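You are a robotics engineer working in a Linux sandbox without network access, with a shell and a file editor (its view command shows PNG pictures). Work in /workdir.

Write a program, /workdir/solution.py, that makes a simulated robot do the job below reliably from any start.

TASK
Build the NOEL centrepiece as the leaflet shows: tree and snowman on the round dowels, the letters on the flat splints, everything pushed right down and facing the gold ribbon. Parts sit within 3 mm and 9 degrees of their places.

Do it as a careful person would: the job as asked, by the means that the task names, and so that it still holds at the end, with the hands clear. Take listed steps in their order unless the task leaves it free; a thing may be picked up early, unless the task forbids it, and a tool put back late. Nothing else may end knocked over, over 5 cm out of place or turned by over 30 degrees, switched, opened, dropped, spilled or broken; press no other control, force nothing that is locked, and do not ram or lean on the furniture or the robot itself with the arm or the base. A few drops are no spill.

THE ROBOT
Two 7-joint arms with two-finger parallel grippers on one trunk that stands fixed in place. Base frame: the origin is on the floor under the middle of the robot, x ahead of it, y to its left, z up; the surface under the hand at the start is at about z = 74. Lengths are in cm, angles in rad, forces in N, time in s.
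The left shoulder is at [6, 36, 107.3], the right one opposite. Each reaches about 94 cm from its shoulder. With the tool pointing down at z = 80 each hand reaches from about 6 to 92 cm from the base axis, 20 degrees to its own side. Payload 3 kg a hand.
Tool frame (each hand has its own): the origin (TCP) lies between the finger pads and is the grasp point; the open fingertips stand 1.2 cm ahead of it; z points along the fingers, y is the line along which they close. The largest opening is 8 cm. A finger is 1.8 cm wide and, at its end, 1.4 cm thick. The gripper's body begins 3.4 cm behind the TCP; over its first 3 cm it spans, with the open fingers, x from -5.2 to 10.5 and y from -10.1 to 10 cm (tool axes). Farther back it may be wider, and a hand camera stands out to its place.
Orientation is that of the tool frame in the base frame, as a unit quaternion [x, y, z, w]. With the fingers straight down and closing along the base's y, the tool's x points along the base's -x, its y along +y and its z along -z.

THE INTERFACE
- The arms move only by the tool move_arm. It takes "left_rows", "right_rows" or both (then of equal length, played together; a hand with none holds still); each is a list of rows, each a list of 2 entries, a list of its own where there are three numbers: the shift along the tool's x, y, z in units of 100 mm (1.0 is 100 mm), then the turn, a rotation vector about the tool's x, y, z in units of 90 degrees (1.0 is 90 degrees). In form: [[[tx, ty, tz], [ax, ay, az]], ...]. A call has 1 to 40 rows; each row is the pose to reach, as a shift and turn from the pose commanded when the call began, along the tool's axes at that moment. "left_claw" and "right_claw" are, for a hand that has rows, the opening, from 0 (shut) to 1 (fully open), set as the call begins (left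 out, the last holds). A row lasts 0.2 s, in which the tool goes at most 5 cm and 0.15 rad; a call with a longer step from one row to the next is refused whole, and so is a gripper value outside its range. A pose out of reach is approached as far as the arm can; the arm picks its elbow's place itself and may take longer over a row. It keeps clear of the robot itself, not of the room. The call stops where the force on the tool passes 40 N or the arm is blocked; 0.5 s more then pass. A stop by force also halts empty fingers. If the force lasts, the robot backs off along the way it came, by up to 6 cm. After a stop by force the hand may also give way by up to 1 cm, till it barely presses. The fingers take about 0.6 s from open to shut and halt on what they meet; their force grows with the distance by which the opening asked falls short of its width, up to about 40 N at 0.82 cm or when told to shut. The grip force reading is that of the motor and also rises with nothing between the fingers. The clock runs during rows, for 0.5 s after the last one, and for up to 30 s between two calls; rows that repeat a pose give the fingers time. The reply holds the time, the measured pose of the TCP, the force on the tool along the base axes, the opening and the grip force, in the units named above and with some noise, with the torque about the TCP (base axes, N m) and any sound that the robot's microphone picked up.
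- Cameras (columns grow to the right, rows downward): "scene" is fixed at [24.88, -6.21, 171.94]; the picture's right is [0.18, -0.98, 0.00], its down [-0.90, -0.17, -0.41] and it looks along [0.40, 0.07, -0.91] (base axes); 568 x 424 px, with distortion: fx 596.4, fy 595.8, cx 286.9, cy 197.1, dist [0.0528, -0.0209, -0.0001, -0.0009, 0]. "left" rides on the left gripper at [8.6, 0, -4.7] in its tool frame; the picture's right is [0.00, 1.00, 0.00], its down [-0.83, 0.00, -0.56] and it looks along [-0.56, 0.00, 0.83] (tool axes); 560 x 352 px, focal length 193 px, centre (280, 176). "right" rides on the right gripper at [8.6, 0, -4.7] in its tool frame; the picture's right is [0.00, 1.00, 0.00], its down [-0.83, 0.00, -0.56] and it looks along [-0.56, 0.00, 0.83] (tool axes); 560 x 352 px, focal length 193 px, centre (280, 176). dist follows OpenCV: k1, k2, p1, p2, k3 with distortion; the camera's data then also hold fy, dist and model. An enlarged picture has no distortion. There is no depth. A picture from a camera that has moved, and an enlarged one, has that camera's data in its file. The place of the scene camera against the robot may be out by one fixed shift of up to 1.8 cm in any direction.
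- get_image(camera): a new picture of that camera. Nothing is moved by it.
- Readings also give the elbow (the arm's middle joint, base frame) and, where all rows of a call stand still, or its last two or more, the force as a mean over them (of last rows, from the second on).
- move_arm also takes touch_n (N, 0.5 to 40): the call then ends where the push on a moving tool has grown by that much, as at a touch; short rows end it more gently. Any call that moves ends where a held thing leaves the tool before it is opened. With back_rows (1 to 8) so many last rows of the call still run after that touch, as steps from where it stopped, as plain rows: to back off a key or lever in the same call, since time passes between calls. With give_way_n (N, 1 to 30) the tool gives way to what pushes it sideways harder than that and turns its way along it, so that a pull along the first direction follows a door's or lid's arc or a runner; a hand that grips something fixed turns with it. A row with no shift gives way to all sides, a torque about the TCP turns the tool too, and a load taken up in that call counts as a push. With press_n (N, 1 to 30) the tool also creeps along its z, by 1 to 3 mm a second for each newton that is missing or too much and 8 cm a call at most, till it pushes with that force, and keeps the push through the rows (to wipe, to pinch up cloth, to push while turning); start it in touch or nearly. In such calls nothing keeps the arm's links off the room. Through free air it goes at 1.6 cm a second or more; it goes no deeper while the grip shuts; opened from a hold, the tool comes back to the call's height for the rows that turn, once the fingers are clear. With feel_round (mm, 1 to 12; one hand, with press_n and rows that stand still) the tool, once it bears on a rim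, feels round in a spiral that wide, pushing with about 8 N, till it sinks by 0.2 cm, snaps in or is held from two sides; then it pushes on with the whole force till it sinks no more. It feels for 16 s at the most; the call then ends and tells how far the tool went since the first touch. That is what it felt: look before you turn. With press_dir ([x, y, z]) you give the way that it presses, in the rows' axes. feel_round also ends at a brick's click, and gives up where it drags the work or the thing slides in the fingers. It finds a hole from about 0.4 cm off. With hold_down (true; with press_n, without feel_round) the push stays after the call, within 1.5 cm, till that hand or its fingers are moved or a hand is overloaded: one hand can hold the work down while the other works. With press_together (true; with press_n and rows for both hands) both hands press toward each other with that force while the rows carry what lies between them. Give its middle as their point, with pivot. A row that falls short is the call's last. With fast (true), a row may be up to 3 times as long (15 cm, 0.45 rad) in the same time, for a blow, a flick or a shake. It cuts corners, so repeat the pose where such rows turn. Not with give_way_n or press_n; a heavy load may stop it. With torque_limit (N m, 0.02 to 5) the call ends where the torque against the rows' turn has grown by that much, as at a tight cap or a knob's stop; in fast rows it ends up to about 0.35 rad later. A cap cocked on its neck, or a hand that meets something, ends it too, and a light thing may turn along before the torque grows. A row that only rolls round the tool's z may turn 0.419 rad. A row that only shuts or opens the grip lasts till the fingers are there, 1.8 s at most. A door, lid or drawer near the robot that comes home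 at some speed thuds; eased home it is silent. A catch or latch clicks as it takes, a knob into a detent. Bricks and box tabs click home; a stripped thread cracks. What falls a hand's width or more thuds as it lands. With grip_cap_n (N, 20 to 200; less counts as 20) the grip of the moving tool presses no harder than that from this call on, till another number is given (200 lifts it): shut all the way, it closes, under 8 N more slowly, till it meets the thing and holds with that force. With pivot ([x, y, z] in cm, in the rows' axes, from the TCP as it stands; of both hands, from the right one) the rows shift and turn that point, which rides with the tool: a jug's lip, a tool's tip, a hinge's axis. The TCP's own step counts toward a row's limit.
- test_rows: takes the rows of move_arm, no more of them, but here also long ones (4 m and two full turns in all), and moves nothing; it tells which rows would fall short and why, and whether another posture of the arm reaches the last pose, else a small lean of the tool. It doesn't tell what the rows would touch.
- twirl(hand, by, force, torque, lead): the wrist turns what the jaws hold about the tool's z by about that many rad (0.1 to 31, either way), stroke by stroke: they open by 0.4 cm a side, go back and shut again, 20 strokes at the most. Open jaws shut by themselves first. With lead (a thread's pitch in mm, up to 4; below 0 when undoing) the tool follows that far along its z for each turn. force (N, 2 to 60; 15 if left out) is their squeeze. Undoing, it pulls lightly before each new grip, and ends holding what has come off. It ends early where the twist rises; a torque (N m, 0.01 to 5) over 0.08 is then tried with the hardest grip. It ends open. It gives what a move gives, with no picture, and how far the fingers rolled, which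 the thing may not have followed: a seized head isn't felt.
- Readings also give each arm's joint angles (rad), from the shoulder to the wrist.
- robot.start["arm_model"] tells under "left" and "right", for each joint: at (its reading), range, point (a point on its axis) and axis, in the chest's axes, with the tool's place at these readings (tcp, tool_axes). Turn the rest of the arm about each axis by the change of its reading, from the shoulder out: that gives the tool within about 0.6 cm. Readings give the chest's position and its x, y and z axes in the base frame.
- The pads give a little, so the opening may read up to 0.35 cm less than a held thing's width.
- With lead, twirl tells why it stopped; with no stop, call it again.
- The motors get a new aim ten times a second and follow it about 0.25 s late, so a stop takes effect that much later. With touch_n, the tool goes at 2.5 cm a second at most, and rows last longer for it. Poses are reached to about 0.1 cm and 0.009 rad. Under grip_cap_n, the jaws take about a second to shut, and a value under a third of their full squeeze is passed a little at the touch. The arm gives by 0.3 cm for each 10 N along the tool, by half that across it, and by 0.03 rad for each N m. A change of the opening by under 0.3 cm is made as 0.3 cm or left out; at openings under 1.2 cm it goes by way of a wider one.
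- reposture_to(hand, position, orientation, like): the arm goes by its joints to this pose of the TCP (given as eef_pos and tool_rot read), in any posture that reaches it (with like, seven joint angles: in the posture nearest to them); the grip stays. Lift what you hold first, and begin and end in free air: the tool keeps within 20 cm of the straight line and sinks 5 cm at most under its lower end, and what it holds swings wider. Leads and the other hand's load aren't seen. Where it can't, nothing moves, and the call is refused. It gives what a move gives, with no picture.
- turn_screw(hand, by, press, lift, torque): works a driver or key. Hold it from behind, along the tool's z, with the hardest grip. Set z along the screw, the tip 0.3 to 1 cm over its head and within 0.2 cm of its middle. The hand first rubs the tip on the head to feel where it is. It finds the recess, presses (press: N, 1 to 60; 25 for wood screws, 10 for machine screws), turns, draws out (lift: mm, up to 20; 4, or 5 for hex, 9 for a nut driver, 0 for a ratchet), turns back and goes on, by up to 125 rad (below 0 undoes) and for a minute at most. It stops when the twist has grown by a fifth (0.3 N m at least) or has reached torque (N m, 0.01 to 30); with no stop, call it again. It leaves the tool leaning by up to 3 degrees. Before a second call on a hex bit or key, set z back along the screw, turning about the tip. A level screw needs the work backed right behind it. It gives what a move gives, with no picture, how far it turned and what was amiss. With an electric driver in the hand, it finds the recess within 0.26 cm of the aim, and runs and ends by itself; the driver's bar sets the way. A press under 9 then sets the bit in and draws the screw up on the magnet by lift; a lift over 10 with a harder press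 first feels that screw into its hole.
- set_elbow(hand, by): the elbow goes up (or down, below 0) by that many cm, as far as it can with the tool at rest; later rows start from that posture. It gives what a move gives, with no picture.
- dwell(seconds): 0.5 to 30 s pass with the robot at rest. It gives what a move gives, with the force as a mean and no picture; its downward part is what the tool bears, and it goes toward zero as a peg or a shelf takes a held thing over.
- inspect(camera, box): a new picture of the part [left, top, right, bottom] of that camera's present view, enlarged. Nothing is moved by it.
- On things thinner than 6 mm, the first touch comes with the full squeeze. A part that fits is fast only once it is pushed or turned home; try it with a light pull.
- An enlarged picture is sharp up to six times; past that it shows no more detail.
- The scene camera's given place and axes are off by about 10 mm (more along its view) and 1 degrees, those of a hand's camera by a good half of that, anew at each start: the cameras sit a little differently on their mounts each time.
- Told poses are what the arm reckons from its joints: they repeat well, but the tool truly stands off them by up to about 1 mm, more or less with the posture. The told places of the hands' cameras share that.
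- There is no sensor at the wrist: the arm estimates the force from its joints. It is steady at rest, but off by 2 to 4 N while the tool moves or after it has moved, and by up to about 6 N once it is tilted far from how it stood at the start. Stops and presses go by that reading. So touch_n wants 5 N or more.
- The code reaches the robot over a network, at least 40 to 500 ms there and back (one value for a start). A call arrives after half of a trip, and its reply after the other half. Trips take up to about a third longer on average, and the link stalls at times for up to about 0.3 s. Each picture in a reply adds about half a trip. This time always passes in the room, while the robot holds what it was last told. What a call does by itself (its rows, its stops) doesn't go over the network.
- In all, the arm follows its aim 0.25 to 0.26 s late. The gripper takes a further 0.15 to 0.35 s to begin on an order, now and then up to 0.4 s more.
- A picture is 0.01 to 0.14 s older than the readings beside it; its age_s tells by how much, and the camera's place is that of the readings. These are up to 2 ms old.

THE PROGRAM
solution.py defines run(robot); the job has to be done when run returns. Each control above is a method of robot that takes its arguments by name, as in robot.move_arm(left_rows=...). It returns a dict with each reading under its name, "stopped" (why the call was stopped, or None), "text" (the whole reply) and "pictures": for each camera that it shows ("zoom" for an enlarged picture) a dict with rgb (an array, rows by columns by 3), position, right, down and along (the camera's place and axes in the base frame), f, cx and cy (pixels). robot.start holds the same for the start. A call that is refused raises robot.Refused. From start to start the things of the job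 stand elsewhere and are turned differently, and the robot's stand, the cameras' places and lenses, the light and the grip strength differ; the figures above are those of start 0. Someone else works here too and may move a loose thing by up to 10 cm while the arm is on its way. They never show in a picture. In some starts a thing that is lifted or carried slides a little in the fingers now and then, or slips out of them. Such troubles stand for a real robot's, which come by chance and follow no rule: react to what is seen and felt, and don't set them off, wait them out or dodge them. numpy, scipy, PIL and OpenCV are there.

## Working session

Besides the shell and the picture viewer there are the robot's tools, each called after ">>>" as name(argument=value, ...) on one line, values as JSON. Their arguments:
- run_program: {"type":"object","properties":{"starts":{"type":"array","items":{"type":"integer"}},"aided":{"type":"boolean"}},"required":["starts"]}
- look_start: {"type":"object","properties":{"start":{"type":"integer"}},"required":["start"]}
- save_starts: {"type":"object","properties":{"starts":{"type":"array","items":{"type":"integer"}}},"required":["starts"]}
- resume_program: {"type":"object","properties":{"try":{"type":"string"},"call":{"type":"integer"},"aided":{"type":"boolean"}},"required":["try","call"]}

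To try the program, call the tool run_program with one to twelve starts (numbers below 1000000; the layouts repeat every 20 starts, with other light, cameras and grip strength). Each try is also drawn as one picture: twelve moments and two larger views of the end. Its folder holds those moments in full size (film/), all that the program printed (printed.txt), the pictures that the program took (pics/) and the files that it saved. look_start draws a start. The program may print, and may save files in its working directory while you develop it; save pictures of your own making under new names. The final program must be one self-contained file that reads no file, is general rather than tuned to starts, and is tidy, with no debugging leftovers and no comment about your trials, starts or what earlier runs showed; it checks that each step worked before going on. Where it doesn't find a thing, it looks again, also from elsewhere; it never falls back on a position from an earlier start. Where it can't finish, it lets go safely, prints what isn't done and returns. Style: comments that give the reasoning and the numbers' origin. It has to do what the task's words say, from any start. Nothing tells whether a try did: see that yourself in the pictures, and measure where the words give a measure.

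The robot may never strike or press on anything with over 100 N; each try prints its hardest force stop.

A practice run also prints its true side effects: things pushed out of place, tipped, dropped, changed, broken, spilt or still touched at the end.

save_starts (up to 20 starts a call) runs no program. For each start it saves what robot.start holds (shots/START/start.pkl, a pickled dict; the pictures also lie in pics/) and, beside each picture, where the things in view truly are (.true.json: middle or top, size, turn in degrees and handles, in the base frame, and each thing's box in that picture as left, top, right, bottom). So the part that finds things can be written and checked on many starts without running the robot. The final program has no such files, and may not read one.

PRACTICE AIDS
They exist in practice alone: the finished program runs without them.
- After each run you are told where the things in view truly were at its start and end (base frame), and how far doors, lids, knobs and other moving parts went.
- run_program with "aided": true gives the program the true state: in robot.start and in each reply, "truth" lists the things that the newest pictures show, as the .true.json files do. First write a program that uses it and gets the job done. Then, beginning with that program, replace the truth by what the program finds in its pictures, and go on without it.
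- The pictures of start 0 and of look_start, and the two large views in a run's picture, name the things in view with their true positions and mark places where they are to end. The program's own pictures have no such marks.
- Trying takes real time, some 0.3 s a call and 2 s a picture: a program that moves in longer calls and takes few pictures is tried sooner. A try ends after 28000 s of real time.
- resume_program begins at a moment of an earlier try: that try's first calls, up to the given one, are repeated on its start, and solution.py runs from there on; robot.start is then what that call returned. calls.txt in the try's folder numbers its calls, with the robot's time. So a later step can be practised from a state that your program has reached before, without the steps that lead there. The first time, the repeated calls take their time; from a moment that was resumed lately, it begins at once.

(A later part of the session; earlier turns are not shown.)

```bash
cd /workdir/dev; cat src/f_plan.py; cat src/d_arm.py
```

```text
# ---------------------------------------------------------------- choosing a grip

# Start and goal are the part's poses. The hand opens to `opening`, and lets go `rise` over the goal.
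# A plan whose goal is its start only takes the part up, to pass it to the other hand.
Plan = namedtuple("Plan", "cost arm part grip opening start goal rise")
TOUCH, GAP = 0.25, 0.18  # the hand keeps at least this far from things: sideways, and over them
LET_GO = 0.3  # how far each finger opens past a part to let it go
STAND_OFF = 18  # a hand that has drawn back so far is clear of the other one, however that is turned
MEETING = (54, 0, 105)  # between the shoulders, and half a palm's length over the finished tree


def crowding(relief, points):
    """A cost for coming close to things."""
    return sum(cost for berth, cost in ((0.5, 1.0), (0.75, 0.4), (1.25, 0.2)) if relief.rise(points, berth) > 0)


def trail(points, step):
    """Points of a hand, with where they are as it comes or leaves along its fingers."""
    return np.vstack([points - EZ * step * k for k in range(3)])


def by_cost(plans):
    return sorted((plan for plan in plans if plan.cost < np.inf), key=lambda plan: plan.cost)


class Planner:
    """Weighs the ways to take one part from one pose to another."""

    def __init__(self, bench, arms, part, *without):
        self.bench, self.arms, self.part = bench, arms, part
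        self.around = bench.relief(part, *without)
        self.hands, self.releases, self.seatings = {}, {}, {}

    def hand(self, tool, *openings):
        if openings not in self.hands:
            self.hands[openings] = hand_points(*openings)
        return apply(tool, self.hands[openings])

    def has_room(self, tool, grip, opening, itself, margin=1.0):
        """Whether the hand can get round the part and close, with a share of its usual margins."""
        points, closed = self.hand(tool, opening), self.hand(tool, grip.width)
        return max(self.around.rise(points, margin * TOUCH), self.around.rise(closed, 0), itself.rise(points, 0)) < -margin * GAP

    def grasps(self, start, grips):
        """A plan to take the part up from a pose, for each arm and each of the grips that has room."""
        itself, found = Relief([(self.part.shape, start)], 0), []
        for grip in grips:
            tool, options = start @ grip.tool, []
            for room, cost in ((0.7, 0), (0.4, 0.5)) if -tool[2, 2] > np.cos(STEEPEST) else ():
                opening = min(grip.width + 2 * room, FULL_OPENING)
                if self.has_room(tool, grip, opening, itself):
                    options.append((grip.cost + cost + crowding(self.around, self.hand(tool, opening)), opening))
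            if options:
                cost, opening = min(options)
                found += [Plan(cost + arm.strain(tool), arm, self.part, grip, opening, start, start, 0) for arm in self.arms]
        return by_cost(found)

    def release(self, arm, tool, grip, slide):
        """The cost of letting go with the tool at a pose, and how far it has to stay above that."""
        key = (np.round(tool, 2) + 0.0).tobytes(), grip.width, slide
        if key not in self.releases:
            points = self.hand(tool, grip.width + 2 * LET_GO)
            rise = max(self.around.rise(points, TOUCH) + GAP, self.around.rise(self.hand(tool, grip.width), 0) + GAP, 0)
            cost = 0.1 * rise + crowding(self.around, points + EZ * (rise + GAP)) if rise <= slide else np.inf
            self.releases[key] = {other: (cost + other.strain(shifted(tool, EZ * rise)), rise) for other in self.arms}
        return self.releases[key][arm]

    def plans(self, grasps, goals, slide=0.0):
        """The ways from any of the grasps to any of the goals, the best first."""
        found = []
        for plan, goal in itertools.product(grasps, goals):
            if -(goal @ plan.grip.tool)[2, 2] > np.cos(STEEPEST):
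                cost, rise = self.release(plan.arm, goal @ plan.grip.tool, plan.grip, slide)
                found.append(plan._replace(cost=plan.cost + cost, goal=goal, rise=rise))
        return by_cost(found)

    def seating(self, grasps):
        return self.plans(grasps, self.part.turns(self.bench.seat(self.part)), self.part.slide)

    def to_seat(self, start):
        return self.seating(self.grasps(start, self.part.grips))

    def strokes(self):
        """Lists of plans that turn the part on its peg towards its seat, with room all the way round:
        first those that get there, then those that get less and less far."""
        part = self.part
        seat = min(part.turns(self.bench.seat(part)), key=lambda p: gap(p, part.pose)[1])
        off, slide = wrap(yaw_of(part.pose) - yaw_of(seat)), min(part.slide, (part.pose - seat)[2, 3] + 0.4)
        stages = [self.grasps(part.pose, part.grips)]
        for left in np.linspace(off, 0, int(abs(off) / 0.2) + 2)[1:]:
            stages.append(self.plans(stages[-1], [seat @ pose(axes=turn(EZ * left))], max(slide, 0)))
        return stages[:0:-1]

    def free_spots(self, count=4):
        """Points on the board with the most room round them, near ones first, 5 cm apart or more."""
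        bench = self.bench
        cells = apply(bench.frame, np.mgrid[-8:15:1.0, -34:35:1.0, BOARD_TOP:0:9].reshape(3, -1).T)
        vacant = np.uint8(self.around.grown[0] < cells[0, 2] + 0.1)
        room = cv2.distanceTransform(vacant, cv2.DIST_L2, 5)[tuple(self.around.cells(cells).T)] * Relief.CELL
        merit = np.minimum(room, 7) - 0.1 * np.linalg.norm(cells - self.part.place(), axis=1)
        spots = []
        for k in np.argsort(-merit):
            if room[k] > 4 and len(spots) < count and all(np.linalg.norm(cells[k] - spot) >= 5 for spot in spots):
                spots.append(cells[k])
        return spots

    def stood_on(self, spot):
        """The part standing on a spot, in eight turns."""
        return [self.part.shape.set_on(spot, axes) for axes in turns_about_z(np.eye(3), 8)]

    # ------------------------------------------------------------ where no grip has room

    def ways_out(self):
        """(cost, shift) for the straight ways on which the part can slide, those that end in the open first."""
        points, found = apply(self.part.pose, self.part.shape.skin), []
        ground = points[:, 2].min()
        for way in (way for way in lathe([(1, 0)], 16) if all(way @ vain < 0.6 for vain in self.part.vain_ways())):
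            for length in range(1, 3 if self.part.ball else 7):  # a ball would roll out from under the fingers
                moved = points + way * length
                # The table may end a few cm past the board.
                here, there = (self.bench.off_board(p.mean(0)) for p in (points, moved))
                if self.around.rise(moved, 0) > 0.3 or there > max(here, 2.5):
                    break
                tight = sum(self.around.heights(moved, berth).max() > ground + 0.4 for berth in (1, 2, 3))
                falls = self.around.heights(moved).min() < ground - 0.4
                found.append((tight + 1.5 * falls + 0.1 * abs(length - 3), way * length))
        return sorted(found, key=lambda entry: entry[0])

    def touches(self):
        """(cost, arm, tool pose) for the ways to set the shut fingertips on the part, over its weight if they can."""
        itself, found = Relief([(self.part.shape, self.part.pose)], 0), []
        weight = apply(self.part.pose, self.part.shape.skin.mean(0))
        sole = np.mgrid[-0.6:0.7:0.2, -1.2:1.3:0.2, 1.2:2].reshape(3, -1).T  # the fingers' ends, less a rim of 3 mm
        for shift, yaw, lean in itertools.product(np.mgrid[-1.2:1.3:0.6, -1.2:1.3:0.6, :1].reshape(3, -1).T, ALL_ROUND[::2],
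                                                  (0 * EX, *lathe([(0.3, 0)], 4))):
            tool = tool_pose(weight + shift, yaw, lean)
            tool = shifted(tool, EZ * itself.rise(self.hand(tool, 0), 0))
            points = apply(tool, sole)
            bearing = points[points[:, 2] - itself.heights(points) < 0.15]
            if len(bearing) and self.around.rise(self.hand(tool, 0), TOUCH) < 0:
                cost = np.linalg.norm((bearing.mean(0) - weight)[:2]) + 2 / len(bearing) + crowding(self.around, self.hand(tool, 0) + EZ * GAP)
                found += [(cost + arm.strain(tool), arm, tool) for arm in self.arms]
        return sorted((entry for entry in found if entry[0] < np.inf), key=lambda entry: entry[0])

    def sweeps(self, tool, shift):
        """Whether the shut hand has room all along a shift."""
        return all(self.around.rise(self.hand(tool, 0) + share * shift, TOUCH) < 0 for share in np.linspace(0, 1, 5))

    def drags(self):
        """(arm, tool pose, shift) for the ways to drag the part under the fingertips, the best first."""
        pairs = itertools.product(self.ways_out(), self.touches()[:40])
        for (_, shift), (_, arm, tool) in sorted(pairs, key=lambda pair: pair[0][0] + pair[1][0]):
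            if self.sweeps(tool, shift):
                yield arm, tool, shift

    def pushes(self):
        """The same for the ways to push it from behind, in line with its weight and 5 mm over its ground."""
        itself, points = Relief([(self.part.shape, self.part.pose)], 0), apply(self.part.pose, self.part.shape.skin)
        tools = [tool_pose(points.mean(0), yaw, lean) for lean in (0 * EX, *lathe([(0.4, 0)], 4)) for yaw in ALL_ROUND[::3]]
        tools = [shifted(tool, EZ * (points[:, 2].min() + 0.5 - self.hand(tool, 0)[:, 2].min())) for tool in tools]
        for (_, shift), tool in itertools.product(self.ways_out(), tools):
            starts = (shifted(tool, -back * unit(shift)) for back in np.arange(2, 7, 0.25))
            start = next((start for start in starts if itself.rise(self.hand(start, 0), TOUCH) < 0), None)
            if start is not None and self.sweeps(start, shift + 2 * TOUCH * unit(shift)):
                yield min(self.arms, key=lambda arm: arm.strain(start)), start, shift + 2 * TOUCH * unit(shift)

    # ------------------------------------------------------------ from hand to hand

    def takers(self, giver, grip, held, margin):
        """Plans by which the other hand can take the part out of a grip and seat it, the best first."""
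        part, taker = self.part, next(arm for arm in self.arms if arm is not giver)
        if taker not in self.seatings:
            plans = self.seating([Plan(g.cost, taker, part, g, g.width + 1.2, None, None, 0) for g in part.grips])
            self.seatings[taker] = by_cost({id(plan.grip): plan for plan in reversed(plans)}.values())
        fingers = KDTree(trail(finger_points(grip.shut or grip.width, grip.width + 2 * LET_GO), 1.5))
        body = KDTree(trail(HAND_SKIN, 3))
        for plan in self.seatings[taker]:
            tool = held @ plan.grip.tool
            if tool[2, 2] < 0.2:  # the hands come from sides that are about a right angle apart, or more
                tips = apply(tool, trail(finger_points(plan.opening, plan.grip.shut or plan.grip.width), 1.5))
                # Each tool stands 1 mm off its reading, and 0.01 rad, which tells at the palms' ends.
                if not any(np.isfinite(tree.query(points, distance_upper_bound=berth + margin)[0]).any() for tree, points, berth in (
                        (fingers, tips, 0.25), (body, tips, 0.5), (fingers, apply(tool, HAND_SKIN), 0.5),
                        (body, apply(tool, trail(HAND_SKIN, 3)), 0.6))):
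                    if part.shape.distance(apply(plan.grip.tool, trail(hand_points(plan.opening), 1.5))).min() > 0.15:
                        yield plan

    def meetings(self, giver, grip, held, margin=0.0):
        """(cost, the giver's tool pose, the taker's plan) for the ways to meet, the easiest first.
        Each hand points towards the other, so that the arms don't cross."""
        found = []
        for plan in itertools.islice(self.takers(giver, grip, held, margin), 8):
            for lean, bearing, yaw in itertools.product(np.arange(0.3, 1.6, 0.21), (0, 0.4), ALL_ROUND):
                mine = tool_pose(MEETING, yaw, turn(EZ * bearing * giver.side) @ EX * -lean * giver.side)
                theirs = mine @ held @ plan.grip.tool
                if theirs[1, 2] * giver.side > 0.25 and theirs[0, 2] > -0.2:
                    strain = sum(arm.strain(tool @ pose(EZ * -back), 1.6, 0.9)
                                 for arm, tool in ((giver, mine), (plan.arm, theirs)) for back in (0, STAND_OFF))
                    found.append((plan.cost + 0.15 * strain, mine, plan))
        return sorted((entry for entry in found if entry[0] < np.inf), key=lambda entry: entry[0])

    def relays(self):
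        """Plans to take a fallen part up so that the other hand can get at it, the best first."""
        part = self.part
        starts = [part.pose] if part.stances else [part.pose, part.end_for_end(part.pose)]
        plans = by_cost(plan for start in starts if part.fallen() for plan in self.grasps(start, part.spares))
        for margin, plan in itertools.product((0.3, 0), plans[:60]):  # the part may shift as the jaws close
            if self.meetings(plan.arm, plan.grip, inverse(plan.grip.tool), margin):
                yield plan
# ---------------------------------------------------------------- the arms

DOWN = np.diag([-1.0, 1.0, -1.0])  # fingers straight down, closing along the base's y
# A hand camera in its tool frame, from the robot's data. Columns: right, down, along.
MOUNT = pose((8.58, 0, -4.63), np.array([[0, 1, 0], [-0.8268, 0, -0.5625], [-0.5625, 0, 0.8268]]).T)
CAMERA_F, CAMERA_SIZE = 193.4, (560, 352)
FULL_OPENING, MOST_ROWS = 8.0, 40
STEEPEST = 1.1  # leaning further at the table, the hand would bring the forearm down among the things
UNTWISTED = [0, -0.8, 0, 2.65, 0, 1.3, 0]  # joint angles with the hand pointing down near the shoulder

Load = namedtuple("Load", "part grip pose")  # what a hand holds, how, and its pose in the tool frame


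class Mishap(Exception):
    """A step did not go as planned."""


def tool_pose(place, yaw=0.0, lean=(0, 0, 0)):
    """The tool pointing down, turned by yaw about the vertical, then leaned by a rotation vector."""
    return pose(place, turn(lean) @ turn(EZ * yaw) @ DOWN)


def yaw_and_lean(tool):
    lean = swing(-EZ, tool[:3, 2])
    flat = turn(-lean) @ tool[:3, :3] @ DOWN
    return np.arctan2(flat[1, 0], flat[0, 0]), lean


class Arm:
    """One arm with its camera. Rows are relative to the commanded pose, which no reading
    gives, so that pose is tracked here as the aim."""

    def __init__(self, robot, name, both):
        self.robot, self.name, self.both = robot, name, both
        self.side = 1 if name == "left" else -1
        self.shoulder = np.array([6.0, 36.0 * self.side, 107.3])
        self.mount, self.gains = MOUNT, np.ones(3)  # the camera's true mount and white, once calibrated
        self.trim = np.eye(4)  # from the TCP's reading to the TCP that goes with the camera's told place
        self.load = None
        self.read(robot.start)
        self.aim = self.measured

    def read(self, reply):
        axes = Rotation.from_quat(reply[self.name + "_tool_rot"]).as_matrix()
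        self.measured = pose(reply[self.name + "_eef_pos"], axes) @ self.trim
        self.joints = np.array(reply[self.name + "_joint angles"])
        self.force = np.array(reply[self.name + "_contact_force"])
        self.width, self.squeeze = reply[self.name + "_gripper_width"], reply[self.name + "_grasp_force"]

    def wrist_yaw(self, tool):
        """The tool's yaw, unwrapped to what the last joint can reach, and the margin to that
        joint's stops. The joint reads about the yaw less the bearing from the shoulder, and
        runs from -3.65 to 2.08 rad (mirrored in the two arms)."""
        away = tool[:3, 3] - self.shoulder
        middle = np.arctan2(away[1], away[0]) - self.side * 0.785
        off = wrap(yaw_and_lean(tool)[0] - middle)
        return middle + off, 2.86 - abs(off)

    def stretch(self, tool):
        """How far the wrist is from the shoulder. By the arm's model it lies 21 cm behind the TCP
        and 8.8 cm off the tool's axis, on the arm's side."""
        away = apply(tool, EZ * -21) - self.shoulder
        return np.hypot(away @ tool[:3, 2], np.linalg.norm(np.cross(away, tool[:3, 2])) - 8.8)

    def strain(self, tool, steepest=STEEPEST, leeway=0.5):
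        """A cost for leaning the tool and for nearing a joint's stop. The elbow is straight at a stretch
        of 72 cm and shut at 21; there the arm swings into a posture that reaches less."""
        margin, lean, stretch = self.wrist_yaw(tool)[1], np.arccos(np.clip(-tool[2, 2], -1, 1)), self.stretch(tool)
        if margin < 0.1 or lean > steepest or not 23 < stretch < 70:
            return np.inf
        return (2 * max(leeway - margin, 0) - 0.02 * margin + 0.1 * max(stretch - 60, 28 - stretch, 0) + 0.01 * stretch
                + 1.5 * lean ** 2)

    def between(self, start, goals, step=4.0, turn_step=0.13):
        """Poses on straight lines from start through the goals, turning the way round that the wrist allows."""
        poses = []
        for a, b in zip([start, *goals], goals):
            ends = np.array([(*p[:3, 3], self.wrist_yaw(p)[0], *yaw_and_lean(p)[1]) for p in (a, b)])
            change = ends[1] - ends[0]
            angle = abs(change[3]) + np.linalg.norm(change[4:])
            count = int(np.ceil(max(np.linalg.norm(change[:3]) / step, angle / turn_step, 1e-6)))
            poses += [tool_pose(v[:3], v[3], v[4:]) for v in np.linspace(*ends, count + 1)[1:]]
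        return poses

    def rows(self, poses):
        rows, turned = [], np.zeros(3)
        for step in (self.trim @ inverse(self.aim) @ p @ inverse(self.trim) for p in poses):
            # Past half a turn, the rotation vector has to run on rather than flip.
            short = rotvec_of(step)
            turned = min((short, short - 2 * np.pi * unit(short)), key=lambda v: np.linalg.norm(v - turned))
            rows.append([list(step[:3, 3] / 10), list(turned / (np.pi / 2))])
        return {self.name + "_rows": rows}

    def reaches(self, *goals, least_stretch=22.5):
        """Whether the arm can follow straight lines through the goals."""
        if min(map(self.stretch, self.between(self.aim, goals, 3, 0.3))) < min(least_stretch, self.stretch(self.aim)):
            return False
        try:
            return "fall short" not in self.robot.test_rows(**self.rows(self.between(self.aim, goals, 20, 0.7)))["text"]
        except self.robot.Refused:
            return False

    def twist(self):
        """Where the upper arm passes the vertical, the joints at its two ends wind up against each other,
        by up to about 0.8 rad; a long lean does that to the forearm. Wound up, they meet their stops early."""
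        return np.abs(self.joints[[2, 4]]).max()

    def untwist(self, goal):
        """Goes to a pose in free air by the joints, with the elbow up."""
        told = goal @ inverse(self.trim)
        try:
            reply = self.robot.reposture_to(hand=self.name, position=list(told[:3, 3]), like=UNTWISTED,
                                            orientation=list(Rotation.from_matrix(told[:3, :3]).as_quat()))
        except self.robot.Refused:
            return
        for arm in self.both:
            arm.read(reply)
            arm.aim = arm.measured

    def play(self, poses, **options):
        """One call through the poses. Returns why it stopped, or None."""
        try:
            reply = self.robot.move_arm(**self.rows(poses), **options)
        except self.robot.Refused as refusal:
            raise Mishap(f"a move was refused ({refusal})")
        for arm in self.both:
            arm.read(reply)
            # After a stop, and at rest in free air, the commanded pose is the measured one.
            if reply["stopped"] or gap(poses[0], poses[-1])[0] > 2 and "touch_n" not in options:
                arm.aim = arm.measured
            elif arm is self:
                arm.aim = poses[-1]
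        distance, angle = gap(poses[-1], self.measured)
        return reply["stopped"] or ("the arm fell short" if distance > 1 or angle > 0.05 else None)

    def attempt(self, *goals, step=4.0, opening=None, **options):
        """Moves along straight lines through the goals. Returns why it stopped, or None."""
        if opening is not None:
            options[self.name + "_claw"] = float(opening / FULL_OPENING)
        poses = [*self.between(self.aim, goals, step), goals[-1]]  # the repeat lets it settle
        alarms = 0
        while poses:
            why = self.play(poses[:MOST_ROWS], **options)
            if not why:
                poses = poses[MOST_ROWS:]
            elif "left the tool" in why and alarms < 3 and (not self.load or self.holds()):
                # Foam that settles in the jaws is reported as lost, too: go on from here.
                nearest = np.argmin([np.dot(gap(self.aim, p), (1, 10)) for p in poses[:MOST_ROWS]])
                poses, alarms = self.between(self.aim, [*poses[nearest + 1:], poses[-1]], step), alarms + 1
            else:
                return why
        return None

    def move(self, *goals, **options):
        why = self.attempt(*goals, **options)
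        if why:
            raise Mishap(why)

    def wait(self):
        self.read(self.robot.dwell(seconds=0.5))

    def claw(self, opening, cap=200, rest=2):
        """Sets the fingers, which start up to 0.75 s late and take up to 1 s. Returns whether they
        came to rest for that many half seconds: on foam they overshoot and may hunt."""
        self.play([self.aim] * 4, **{self.name + "_claw": float(opening / FULL_OPENING)}, grip_cap_n=cap)
        widths = [self.width]
        for _ in range(3 * rest):
            self.wait()
            widths.append(self.width)
            if len(widths) > rest and np.ptp(widths[-rest - 1:]) < 0.08:
                return True
        return False

    def close(self, opening, width):
        """Closes on a width to an opening, or shut. Returns whether the fingers came to rest."""
        # Closing, they may stop 1.5 mm past their aim; opening, they don't. So a slight squash is reached from below.
        if 0 < width - opening < 0.2:
            self.claw(opening - 0.35)
        # Only the wooden sticks are under 1 cm. With the full squeeze, a jam is felt before they slip.
        return self.claw(opening, rest=5) if opening else self.claw(0, cap=200 if width < 1 else 20)

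    def holds(self):
        """Whether the fingers press on something. Empty, they read under 0.3 N unless they are shut."""
        for _ in range(3):
            if self.squeeze > 0.6 and self.width > 0.08:
                return True
            self.wait()
        return False

    def view(self, reply, camera):
        """The view in a reply. Hand and eye have to agree, so the readings are trimmed to it."""
        view = View(reply["pictures"][camera], self)
        change = inverse(self.measured) @ view.tool
        self.trim, self.aim, self.measured = squared(self.trim @ change), squared(self.aim @ change), view.tool
        return view

    def picture(self, points=None):
        """A picture, enlarged to the given points if there are any."""
        if points is None:
            return self.view(self.robot.get_image(camera=self.name), self.name)
        seen = apply(inverse(self.measured @ self.mount), points)
        size = np.array(CAMERA_SIZE, float)
        pixels = np.clip(CAMERA_F * seen[:, :2] / np.maximum(seen[:, 2:], 1) + size / 2, 0, size)
        low, high = pixels.min(0), pixels.max(0)
        half = size / 2 * np.clip(((high - low) / size).max(), 1 / 6, 1)  # sharp up to six times
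        middle = np.clip((low + high) / 2, half, size - half)
        window = [int(round(v)) for v in (*(middle - half), *(middle + half))]
        return self.view(self.robot.inspect(camera=self.name, box=window), "zoom")

    def panorama(self):
        """The camera's whole view at twice the size, from its four quarters."""
        width, height = CAMERA_SIZE[0] // 2, CAMERA_SIZE[1] // 2
        quarters = [self.robot.inspect(camera=self.name, box=[x, y, x + width, y + height])["pictures"]["zoom"]
                    for y in (0, height) for x in (0, width)]
        return View({**quarters[0], "rgb": stitch([quarter["rgb"] for quarter in quarters])}, self)
```

```bash
cd /workdir/dev; cat src/e_bench.py
```

```text
# ---------------------------------------------------------------- what is on the table

UPRIGHT = [np.eye(3)]
LEANING = UPRIGHT + turns_about_z(turn(EX * 0.42), 8)  # a flat part may lie across the board's edge
ALL_ROUND = np.arange(24) * np.pi / 12
ACROSS, ALONG = (np.pi / 2, -np.pi / 2), (0, np.pi)  # closing on a part's front and back, or on its sides
PITCHES = np.radians((0, 12, -12, 24, -24, 36, -36, 48, -48, 58, -58))
HOLE_DEPTH = 2.1
MOST_TURN = 0.15  # the task's 9 degrees, less what a fit may be out

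Grip = namedtuple("Grip", "tool width shut cost")  # the tool's pose in the part's frame


def grips(point, bearings, width, squash=None, cost=0.0, facing=0.0, pitches=PITCHES, short=0.0):
    """Ways to close across a width with the pads' middle at a point of a part, or so far short of it.
    Foam is squashed by so much; without a squash the jaws shut with their least force. Facing
    is the cost of a camera that can't see the part's front."""
    found = []
    for bearing, pitch in itertools.product(bearings, pitches):
        axes = turn(EZ * bearing) @ turn(EY * pitch) @ DOWN
        found.append(Grip(pose(point - (PAD_MIDDLE + short) * axes[:, 2], axes), width, width - squash if squash else 0,
                          cost + facing * (1 - np.cos(bearing)) / 2))
    return found


def any_way(point, bearings, width, squash=None, cost=0.0, short=0.0):
    """Grips from all round their closing line, for a part that has fallen. Where it lies aslant,
    one finger would reach the ground first, so there are also some with just the fingertips."""
    return [grip for less in (0, 0.4)
            for grip in grips(point, bearings, width, squash, cost + 2 * less, pitches=ALL_ROUND, short=short + less)]


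def along_line(point, line, *details):
    """The same for a closing line that need not be level in the part's frame."""
    return [grip._replace(tool=pose(point, turn(swing(EY, line))) @ grip.tool) for grip in any_way(np.zeros(3), (0,), *details)]


class Thing:
    """Something to be found in the pictures. Its pose is None as long as that is unknown."""

    def __init__(self, name, shape, stances):
        self.name, self.shape, self.stances = name, shape, stances
        self.pose = self.last_place = None
        self.mirages = []  # places where it seemed to be, until a closer look

    def place(self):
        """Where its middle is, or was last."""
        return self.last_place if self.pose is None else apply(self.pose, self.shape.middle)

    def lose(self):
        self.last_place, self.pose = self.place(), None


class Part(Thing):
    """A piece of the kit. Its seat is in the plinth's frame, on a peg or in a hole. It fits in
    that many turns (symmetry), and may be let go that far over its seat to slide down (slide).
    Its grips serve to seat it, its spare grips only to take it up and pass it on."""

    def __init__(self, name, shape, stances, symmetry, holds, spares, seat, peg=None, slide=0.0, foam=True):
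        super().__init__(name, shape, stances)
        self.symmetry, self.grips, self.spares, self.seat = symmetry, holds, spares, np.asarray(seat, float)
        self.peg, self.slide, self.foam = peg, slide, foam
        self.height, self.ball = shape.corners[:, 2].max(), shape.paint == "white"
        # How far it travels from its first touch of the peg or the hole to its seat.
        self.depth = peg.seat[2] + peg.height - self.seat[2] if peg else HOLE_DEPTH
        self.done = self.moved = False
        self.most_turn = 0.07 if self.ball else 0.11  # later work may turn it, and bar the way to a ball
        self.origin = None  # where it last stood on the board
        self.steps = self.aims = 0
        self.drags = []  # from where it has been dragged, and which way

    def turns(self, placed):
        """The poses that look the same as this one."""
        return [pose(placed[:3, 3], placed[:3, :3] @ axes) for axes in turns_about_z(np.eye(3), self.symmetry)]

    def end_for_end(self, placed):
        """A stick looks the same that way round, too."""
        return placed @ pose(EZ * self.height, turn(EY * np.pi))

    def forgo(self, grip):
        """Drops a grip that has failed; there are many like it."""
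        self.grips, self.spares = ([other for other in group if other is not grip] for group in (self.grips, self.spares))

    def doubt(self, grip):
        """Makes all grips dearer that are turned like one that came to grief, so that a fault doesn't repeat itself."""
        self.grips, self.spares = ([other._replace(cost=other.cost + 0.4 * (gap(other.tool, grip.tool)[1] < 0.1))
                                    for other in group] for group in (self.grips, self.spares))

    def vain_ways(self):
        """The ways it has been dragged without leaving its place."""
        return [way for place, way in self.drags if np.linalg.norm(place - self.place()) < 0.5]

    def fallen(self):
        return tilt_of(self.pose) > (0.3 if self.ball else 0.6)


def tier(name, shape, level, dowel):
    # The pads have to reach the rim, which is only 0.7 high. A deep squash squeezes big round
    # parts out sideways, so these get about 3 N. The palm meets the dowel before the lower tiers
    # are down: once they are 1.5 cm on, they slide the rest.
    width = 2 * shape.corners[:, 0].max()
    squash = min(0.18 * width, 0.8) if width > 3 else None
    holds = grips(EZ * 1.2, ALL_ROUND, width, squash) + grips(EZ * 1.45, ALL_ROUND, width, squash, 0.5)
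    spares = any_way(EZ * 0.1, ALL_ROUND, width, squash or 0.5)
    return Part(name, shape, LEANING, 24, holds, spares, HOLES[0] + EZ * level, dowel, slide=7.3 - level)


def ball(name, shape, level, dowel, slide):
    """A ball is held across its middle. Fallen, any line through it will do that misses its flat ends."""
    middle, width = shape.pieces[0].middle, 2 * shape.corners[:, 1].max()
    # The squeeze turns it to the nearest eighth of a turn from its front. With another part on it,
    # only the fingertips get at it, from far aside: that will do to turn it.
    holds = [grip for k, bearing in enumerate(ALL_ROUND) for cost, pitches, short in ((0, PITCHES, 0), (5, PITCHES[-2:], 0.8))
             for grip in grips(middle, [bearing], width, 1.0, cost + 2 * (k % 3 > 0), 0.8, pitches, short)]
    spares = [grip for line in spiral(80) if abs(line[2]) < 0.8 for grip in along_line(middle, line, width, 1.0)]
    if shape is HEAD:  # the nose has to be between the pads, or beside them
        holds, spares = ([grip for grip in group if abs(grip.tool[0, 1]) < 0.72 or abs(grip.tool[0, 0]) > 0.55]
                         for group in (holds, spares))
    return Part(name, shape, UPRIGHT, 1, holds, spares, HOLES[1] + EZ * level, dowel, slide=slide)


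def letter(name, shape, symmetry, splint, tops, sides, hidden=0.0):
    """A letter is seated by its faces at one of its tops. Its slot is only a fifth wider than the splint,
    so the squash has to be slight. Under whole pads the foam then yields at 2 N and creeps out; with its
    top edge on the pads it keeps its shape, and is held with 5 N. By its sides (middle, height, width)
    it holds only with a squash that shortens its slot too much, unless they are close together.
    Hidden is the cost of a camera on its left, where a neighbour may be in the way."""
    holds = [grip for u, z, (bearing, cost) in itertools.product(tops, (5.6, 5.9), zip(ACROSS, (0, hidden)))
             for grip in grips((0, -u, z), [bearing], 2.0, 0.15, cost + 0.2 * abs(u) + z - 5.6)]
    inside = shape.core[np.unique(shape.core[:, 1:].round(), axis=0, return_index=True)[1]]
    spares = [grip for _, y, z in inside if z < 3 for grip in any_way((0, y, z), ACROSS, 2.0, 0.6)]
    spares += [grip for u in tops for line in (EZ, -EZ) for grip in along_line((0, -u, 3.1), line, 6.2, 0.85, 0.6, 0.3)]
    for u, z, width in sides:
        holds += grips((0, -u, z), ALONG, width, 0.15, 0.6, 0.5) if width < 3 else []
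        spares += any_way((0, -u, z), ALONG, width, 0.85 if width > 3 else 0.45, 0.3, short=0.3)
    stances = turns_about_z(np.eye(3), 30 // symmetry, 2 * np.pi / symmetry)
    return Part(name, shape, stances, symmetry, holds, spares, splint.seat + EZ * HOLE_DEPTH, splint)


def stick(name, shape, symmetry, holds, heights, hole, slide):
    """Where it lies, the fingertips stop over it and feel the rest of their way down."""
    spares = [grip for z in heights for bearings, width in zip((ACROSS, ALONG), np.ptp(shape.corners, axis=0))
              for grip in grips(EZ * z, bearings, width, pitches=ACROSS, short=1.05)]
    return Part(name, shape, [], symmetry, holds, spares, hole - EZ * HOLE_DEPTH, slide=slide, foam=False)


def kit():
    """The parts in the leaflet's order. Among the splints and the letters that is free: the palm
    has no room beside the snowman, so the splint and the letter there are held by their sides,
    which needs an empty rack for the one and no neighbour for the other."""
    dowels = [stick(f"the {name}'s dowel", DOWEL, 24, grips(EZ * 8.8, ALL_ROUND, 0.6), (3.5, 5, 2), hole, 0.5)
              for name, hole in zip(("tree", "snowman"), HOLES)]
    splint_holds = grips(EZ * 3.0, ACROSS, 0.3) + grips(EZ * 3.0, ALONG, 0.8, cost=0.8)
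    n, o, e, l = (stick(f"the {name}'s splint", SPLINT, 2, splint_holds, (0.4,), hole, 0.6)
                  for name, hole in zip("NOEL", HOLES[2:]))
    tiers = [tier(f"the {size} tier", shape, 2 * k, dowels[0])
             for k, (size, shape) in enumerate(zip(("largest", "large", "small", "smallest"), TIERS))]
    star = Part("the star", STAR, turns_about_z(np.eye(3), 12, np.pi), 2,
                [grip for y, z in ((0, 3.2), (0, 3.7), (0.7, 3.4), (-0.7, 3.4))
                 for grip in grips((0, y, z), ACROSS, 1.0, cost=abs(y) + z - 3.2)],
                any_way(EZ * 0.7, np.add.outer(ALONG, (0, 0.1, -0.1)).ravel(), 2.24, short=0.35) + any_way(EZ * 0.2, ACROSS, 2.0, cost=0.3),
                HOLES[0] + EZ * 8, dowels[0], foam=False)
    body, head = ball("the body", BODY, 0, dowels[1], 4.0), ball("the head", HEAD, 4.5, dowels[1], 0.5)
    # The full squeeze would shrink the hat's hole to under 1 mm round the dowel's point; 3 N hold it well.
    # Pitched, a finger's corner would press on the brim from the lower hold.
    hat = Part("the hat", HAT, LEANING, 24,
               grips(EZ * 1.4, ALL_ROUND, 2.22, 0.35, pitches=[0]) + grips(EZ * 1.7, ALL_ROUND, 2.22, 0.35, 0.2),
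               any_way(EZ * -0.25, ALL_ROUND, 3.4, 0.7) + any_way(EZ * 1.6, ALL_ROUND, 2.22, cost=0.2),
               HOLES[1] + EZ * 8, dowels[1])
    return [*dowels, *tiers, star, body, head, hat, o, n, e, l,
            letter("the N", LETTER_N, 1, n, (0, 3.6), ((1.8, 5.0, 5.1), (1.8, 1.5, 5.1))),
            letter("the L", LETTER_L, 1, l, (-1.4,), ((-1.4, 5.2, 1.6), (0, 0.75, 4.4), (-1.4, 2.6, 1.6))),
            letter("the O", LETTER_O, 2, o, (0, -0.8, 0.8), ((0, 4.0, 5.1), (0, 2.2, 5.1))),
            letter("the E", LETTER_E, 1, e, (0, -1.35, 1.35), ((0, 5.3, 4.5), (0, 0.75, 4.5)), 0.6)]


def overlap(a, b):
    """Whether two (shape, pose) pairs claim the same room. A thin shape also fits just inside
    the edge of a thick one of its paint, as a splint does in its rack."""
    (one, here), (other, there) = a, b
    middle = apply(inverse(there) @ here, one.middle)
    if np.linalg.norm(middle - other.middle) > one.radius + other.radius:
        return False
    return (other.holds(apply(inverse(there) @ here, one.core)) or one.holds(apply(inverse(here) @ there, other.core))
            or len(one.pieces) == 1 and any(piece.paint == one.paint and piece.distance(middle) < 0.05 for piece in other.pieces))


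class Bench:
    """Where everything stands, as last seen."""
    CELL = 0.3
    SURE = 0.45  # a shape is there if this share of its edges shows; chance gives up to about a third

    def __init__(self, plinth):
        self.frame = pose(plinth[:3, 3], turn(EZ * yaw_of(plinth)))
        self.parts = kit()
        self.leaflet = Thing("the leaflet", LEAFLET, [turn(EZ * yaw) for yaw in np.radians(np.arange(-21, 22, 1.5))])
        stances = turns_about_z(np.eye(3), 18, np.pi)
        # Each rack with what it holds and where.
        self.racks = [(Thing("the dowels' rack", DOWEL_RACK, stances), DOWEL, (1.92, -1.92)),
                      (Thing("the splints' rack", SPLINT_RACK, stances), SPLINT, (-3.9, -1.3, 1.3, 3.9))]
        self.things = [self.leaflet, *(rack for rack, _, _ in self.racks), *self.parts]

    def solids(self, *but):
        """The shape and pose of all that is known."""
        return [(BOARD, self.frame), (PLINTH, self.frame)] + [
            (thing.shape, thing.pose) for thing in self.things if thing.pose is not None and thing not in but]

    def relief(self, *but):
        return Relief(self.solids(*but), self.frame[2, 3] + TABLE_TOP)

    def off_board(self, points):
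        """How far points lie outside the board, seen from above; below 0 if they are over it."""
        return np.max(np.abs(apply(inverse(self.frame), points)[..., :2] - (3, 0)) - (15, 38), -1)

    def cells(self, low, high, cell):
        """Points on the table, the board and the plinth, in a rectangle of the plinth's frame."""
        grid = np.mgrid[low[0]:high[0]:cell, low[1]:high[1]:cell, :1].reshape(3, -1).T
        off_board, off_plinth = self.off_board(apply(self.frame, grid)), np.max(np.abs(grid[:, :2]) - (6.2, 12.8), 1)
        levels = ((TABLE_TOP, off_board > -1), (BOARD_TOP, (off_board < 1) & (off_plinth > 0)), (0, off_plinth < 1))
        return apply(self.frame, np.vstack([grid[where] + EZ * z for z, where in levels]))

    def seat(self, part):
        return self.frame @ pose(part.seat)

    def loose(self, thing):
        """Whether a thing is known to stand free on the table."""
        return thing.stances and thing.pose is not None and not (thing in self.parts and self.threaded(thing))

    def loose_near(self, part, distance):
        return [other for other in self.parts
                if other is not part and self.loose(other) and np.linalg.norm(other.place() - part.place()) < distance]

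    def turned(self, part):
        """How far a part is from facing the ribbon."""
        return min(abs(wrap(yaw_of(p) - yaw_of(self.frame))) for p in part.turns(part.pose)) if part.symmetry < 3 else 0

    def threaded(self, part):
        """Whether a part is on its peg or in its hole. A letter that is back to front has to come off again."""
        x, y, z = apply(inverse(self.frame), part.pose[:3, 3]) - part.seat
        return (np.hypot(x, y) < 0.7 and -0.5 < z < part.depth - 0.2 and tilt_of(part.pose) < 0.35
                and (part.shape.paint != "red" or self.turned(part) < 1))

    def fit(self, thing, guess, views, **options):
        return fit(thing.shape, guess, views, self.solids(thing, self.leaflet)[1:], **options)

    def rests(self, shape, placed, relief):
        """Whether a shape lies on what is under it, with its weight between the points that bear."""
        points = apply(placed, shape.skin)
        gaps = points[:, 2] - relief.heights(points, 0.125)
        bearing = points[gaps < max(gaps.min(), -0.2) + 0.25] - points.mean(0)
        return gaps.min() < 0.5 and (bearing @ lathe([(1, 0)], 12).T).max(0).min() > -0.15

    def guesses(self, thing, cells, views):
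        """Rough poses, in batches from the likely to the unlikely. A part that has gone from where it was
        may have fallen on any side, or against something, and seldom lands far off."""
        shape, standing = thing.shape, search(thing.shape, thing.stances, cells, views)
        if thing not in self.parts or thing.last_place is None or thing.ball:
            yield standing
            return
        near = np.linalg.norm((cells - thing.last_place)[:, :2], axis=1) < 18
        lying = stances_on(resting_sides(shape), shape, thing.symmetry)
        yield standing + search(shape, lying, cells[near], views)
        yield search(shape, stances_on(spiral(80), shape, thing.symmetry), cells[near], views)
        yield search(shape, lying, cells[~near], views)

    def candidates(self, thing, cells, views):
        """Scored poses for a thing that clash with nothing known."""
        shape, relief, found = thing.shape, self.relief(), []
        for batch in self.guesses(thing, cells, views):
            for guess in batch:
                chosen = best_views(views, apply(guess, shape.middle))
                placed, score, seen = self.fit(thing, guess, chosen, spread=(0.5, 0.5, 0.5, 0.2, 0.2, 0.2))
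                score -= 0.15 * (not self.rests(shape, placed, relief))
                if (score > self.SURE and seen > 3 * shape.radius
                        and not any(overlap((shape, placed), solid) for solid in self.solids())
                        and not any(np.linalg.norm(apply(placed, shape.middle) - place) < 1 for place in thing.mirages)):
                    found.append((score, thing, placed))
            if any(entry[0] > 1.6 * self.SURE for entry in found):
                break
        return sorted(found, key=lambda entry: -entry[0])[:6]

    def find_leaflet(self, views):
        cells = self.cells((24, -20), (44, 20), 0.5)
        fits = [fit(LEAFLET, guess, views, reaches=(1, 0.6, 0.3, 0.2), spread=(1, 1, 0.1, 0.005, 0.005, 0.05))
                for guess in search(LEAFLET, self.leaflet.stances, cells, views, tile=40)]
        placed, score, _ = max(fits, key=lambda entry: entry[1], default=(None, 0, 0))
        if score > self.SURE:
            self.leaflet.pose = placed

    def find_in_racks(self, views):
        for rack, shape, places in self.racks:
            sticks = [part for part in self.parts if part.shape is shape]
            # The sticks stand on the board, whose height is known better than a rack's.
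            level = self.frame[2, 3] + BOARD_TOP
            for guess in (at_height(rack.pose, level) @ pose((0, y, 0)) for y in places if rack.pose is not None):
                missing = next((part for part in sticks if part.pose is None), None)
                if missing and not any(part.pose is not None and overlap((shape, guess), (shape, part.pose)) for part in sticks):
                    placed, score, _ = self.fit(missing, guess, best_views(views, apply(guess, shape.middle)),
                                                spread=(0.1, 0.1, 0.02, 0.04, 0.04, 0.05), pivot=np.zeros(3))
                    if score > self.SURE:
                        missing.pose = placed

    def find_on_seats(self, views):
        """A part that was lost sight of may be on its seat after all."""
        for part in self.parts:
            if part.pose is None and part.last_place is not None and (not part.peg or part.peg.done):
                chosen = best_views(views, apply(self.seat(part), part.shape.middle))
                fits = [self.fit(part, shifted(self.seat(part), EZ * z), chosen, spread=(0.2, 0.2, 0.3, 0.05, 0.05, 0.15))
                        for z in np.arange(0, part.depth, 0.5)]
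                placed, score, seen = max(fits, key=lambda entry: entry[1])
                if score > 1.3 * self.SURE and seen > 3 * part.shape.radius:
                    part.pose = self.refined(part, placed, chosen)[0]

    def find(self, views):
        """Looks for all that is missing. A small letter or tier also fits on a bigger one, so things of
        one paint are shared out among their candidates together."""
        if self.leaflet.pose is None:
            self.find_leaflet(views)
        # Whatever moved one thing may have moved others. Past 35 cm a view is out by more than they may have.
        for thing in filter(self.loose, self.things[1:]):
            near = [view for view in best_views(views, thing.place()) if view.scale(thing.place()) > view.f / 35]
            self.refit(thing, near * (len(near) > 1), False)
        self.find_on_seats(views)
        self.find_in_racks(views)
        missing = [thing for thing in self.things[1:] if thing.pose is None and (thing.stances or thing.last_place is not None)]
        ground = self.cells((-18, -50), (32, 50), self.CELL)
        tops = np.c_[ground[:, :2], self.relief(self.leaflet).heights(ground)]  # what falls may land on another thing
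        ground = np.vstack([ground, tops[tops[:, 2] > ground[:, 2] + 1]])
        for paint in dict.fromkeys(thing.shape.paint for thing in missing):
            cells = painted_cells(paint, ground, views, self.CELL, self.solids())
            options = [self.candidates(thing, cells, views) for thing in missing if thing.shape.paint == paint]
            shares = ([entry for entry in share if entry] for share in itertools.product(*([*o, None] for o in options)))
            for share in sorted(shares, key=lambda share: -sum(entry[0] for entry in share)):
                if not any(overlap((a.shape, here), (b.shape, there))
                           for (_, a, here), (_, b, there) in itertools.combinations(share, 2)):
                    for _, thing, placed in share:
                        thing.pose = placed
                    break
        for thing in (thing for thing in missing if thing.pose is not None):
            thing.pose = self.settled(thing, self.refined(thing, thing.pose, best_views(views, thing.place()))[0])
        self.find_in_racks(views)

    def refined(self, thing, placed, views):
        """A pose that is nearly right, fitted closely, and its score."""
        def closely(guess):
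            return self.fit(thing, guess, views, reaches=(0.25, 0.15, 0.1), spread=(0.2, 0.2, 0.2, 0.1, 0.1, 0.1), slack=0.03)[:2]

        shape = thing.shape
        if shape.paint == "red":  # half a turn out, a letter still fits with two thirds of its edges
            twins = [closely(placed @ pose(shape.middle, turn(half)) @ pose(-shape.middle)) for half in np.pi * np.eye(3)]
            placed = max((placed, closely(placed)[1] + 0.03), *twins, key=lambda entry: entry[1])[0]
        if shape.paint in ("white", "red"):  # a ball over its hole is on its dowel
            placed = best_turn(shape, placed, views, self.solids(thing), np.hypot(*(placed - self.seat(thing))[:2, 3]) < 0.7)
        return closely(placed)

    @staticmethod
    def settled(thing, placed):
        """A thing that seems to lean by under 7 degrees stands upright. A round one that doesn't
        is taken to have its y axis level, as its grips are laid out from there."""
        if not thing.stances and placed[2, 2] < 0:
            placed = thing.end_for_end(placed)
        axes, up = placed[:3, :3], placed[:3, 2]
        if tilt_of(placed) < 0.12:
            axes = turn(EZ * yaw_of(placed))
        elif getattr(thing, "symmetry", 1) > 2:
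            level = unit(np.cross(EZ, up + 1e-6 * EX))
            axes = np.c_[np.cross(level, up), level, up]
        return squared(pose(apply(placed, thing.shape.middle), axes) @ pose(-thing.shape.middle))

    def refit(self, thing, views, close=True):
        """Fits a thing where it last stood. Returns whether it is there; one that is hidden is taken to be."""
        # One picture can't tell how far off a splint is, so that stays near the place that several gave it.
        shifts = (0.1, 0.1, 0.1) if thing.shape is SPLINT else (0.3, 0.3, 0.07)
        placed, score, seen = self.fit(thing, thing.pose, views, spread=(*shifts, 0.03, 0.03, 0.1), slack=0.02)
        if seen > 2 * thing.shape.radius:
            if score < 0.75 * self.SURE:
                thing.lose()
            elif close or gap(placed, thing.pose)[0] > 0.3:
                thing.pose = placed
        return thing.pose is not None

    def faults(self, part):
        """What is wrong with a part's pose. A fit may be out by 2 mm, and nothing on its peg is as far off as 3."""
        off = apply(inverse(self.frame), part.place()) - part.seat - part.shape.middle
        return [text for text, wrong in (("not pushed down", abs(off[2]) > 0.3), ("off its place", np.hypot(*off[:2]) > 0.45),
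                                         ("turned", self.turned(part) > part.most_turn), ("leaning", tilt_of(part.pose) > 0.14)) if wrong]
```

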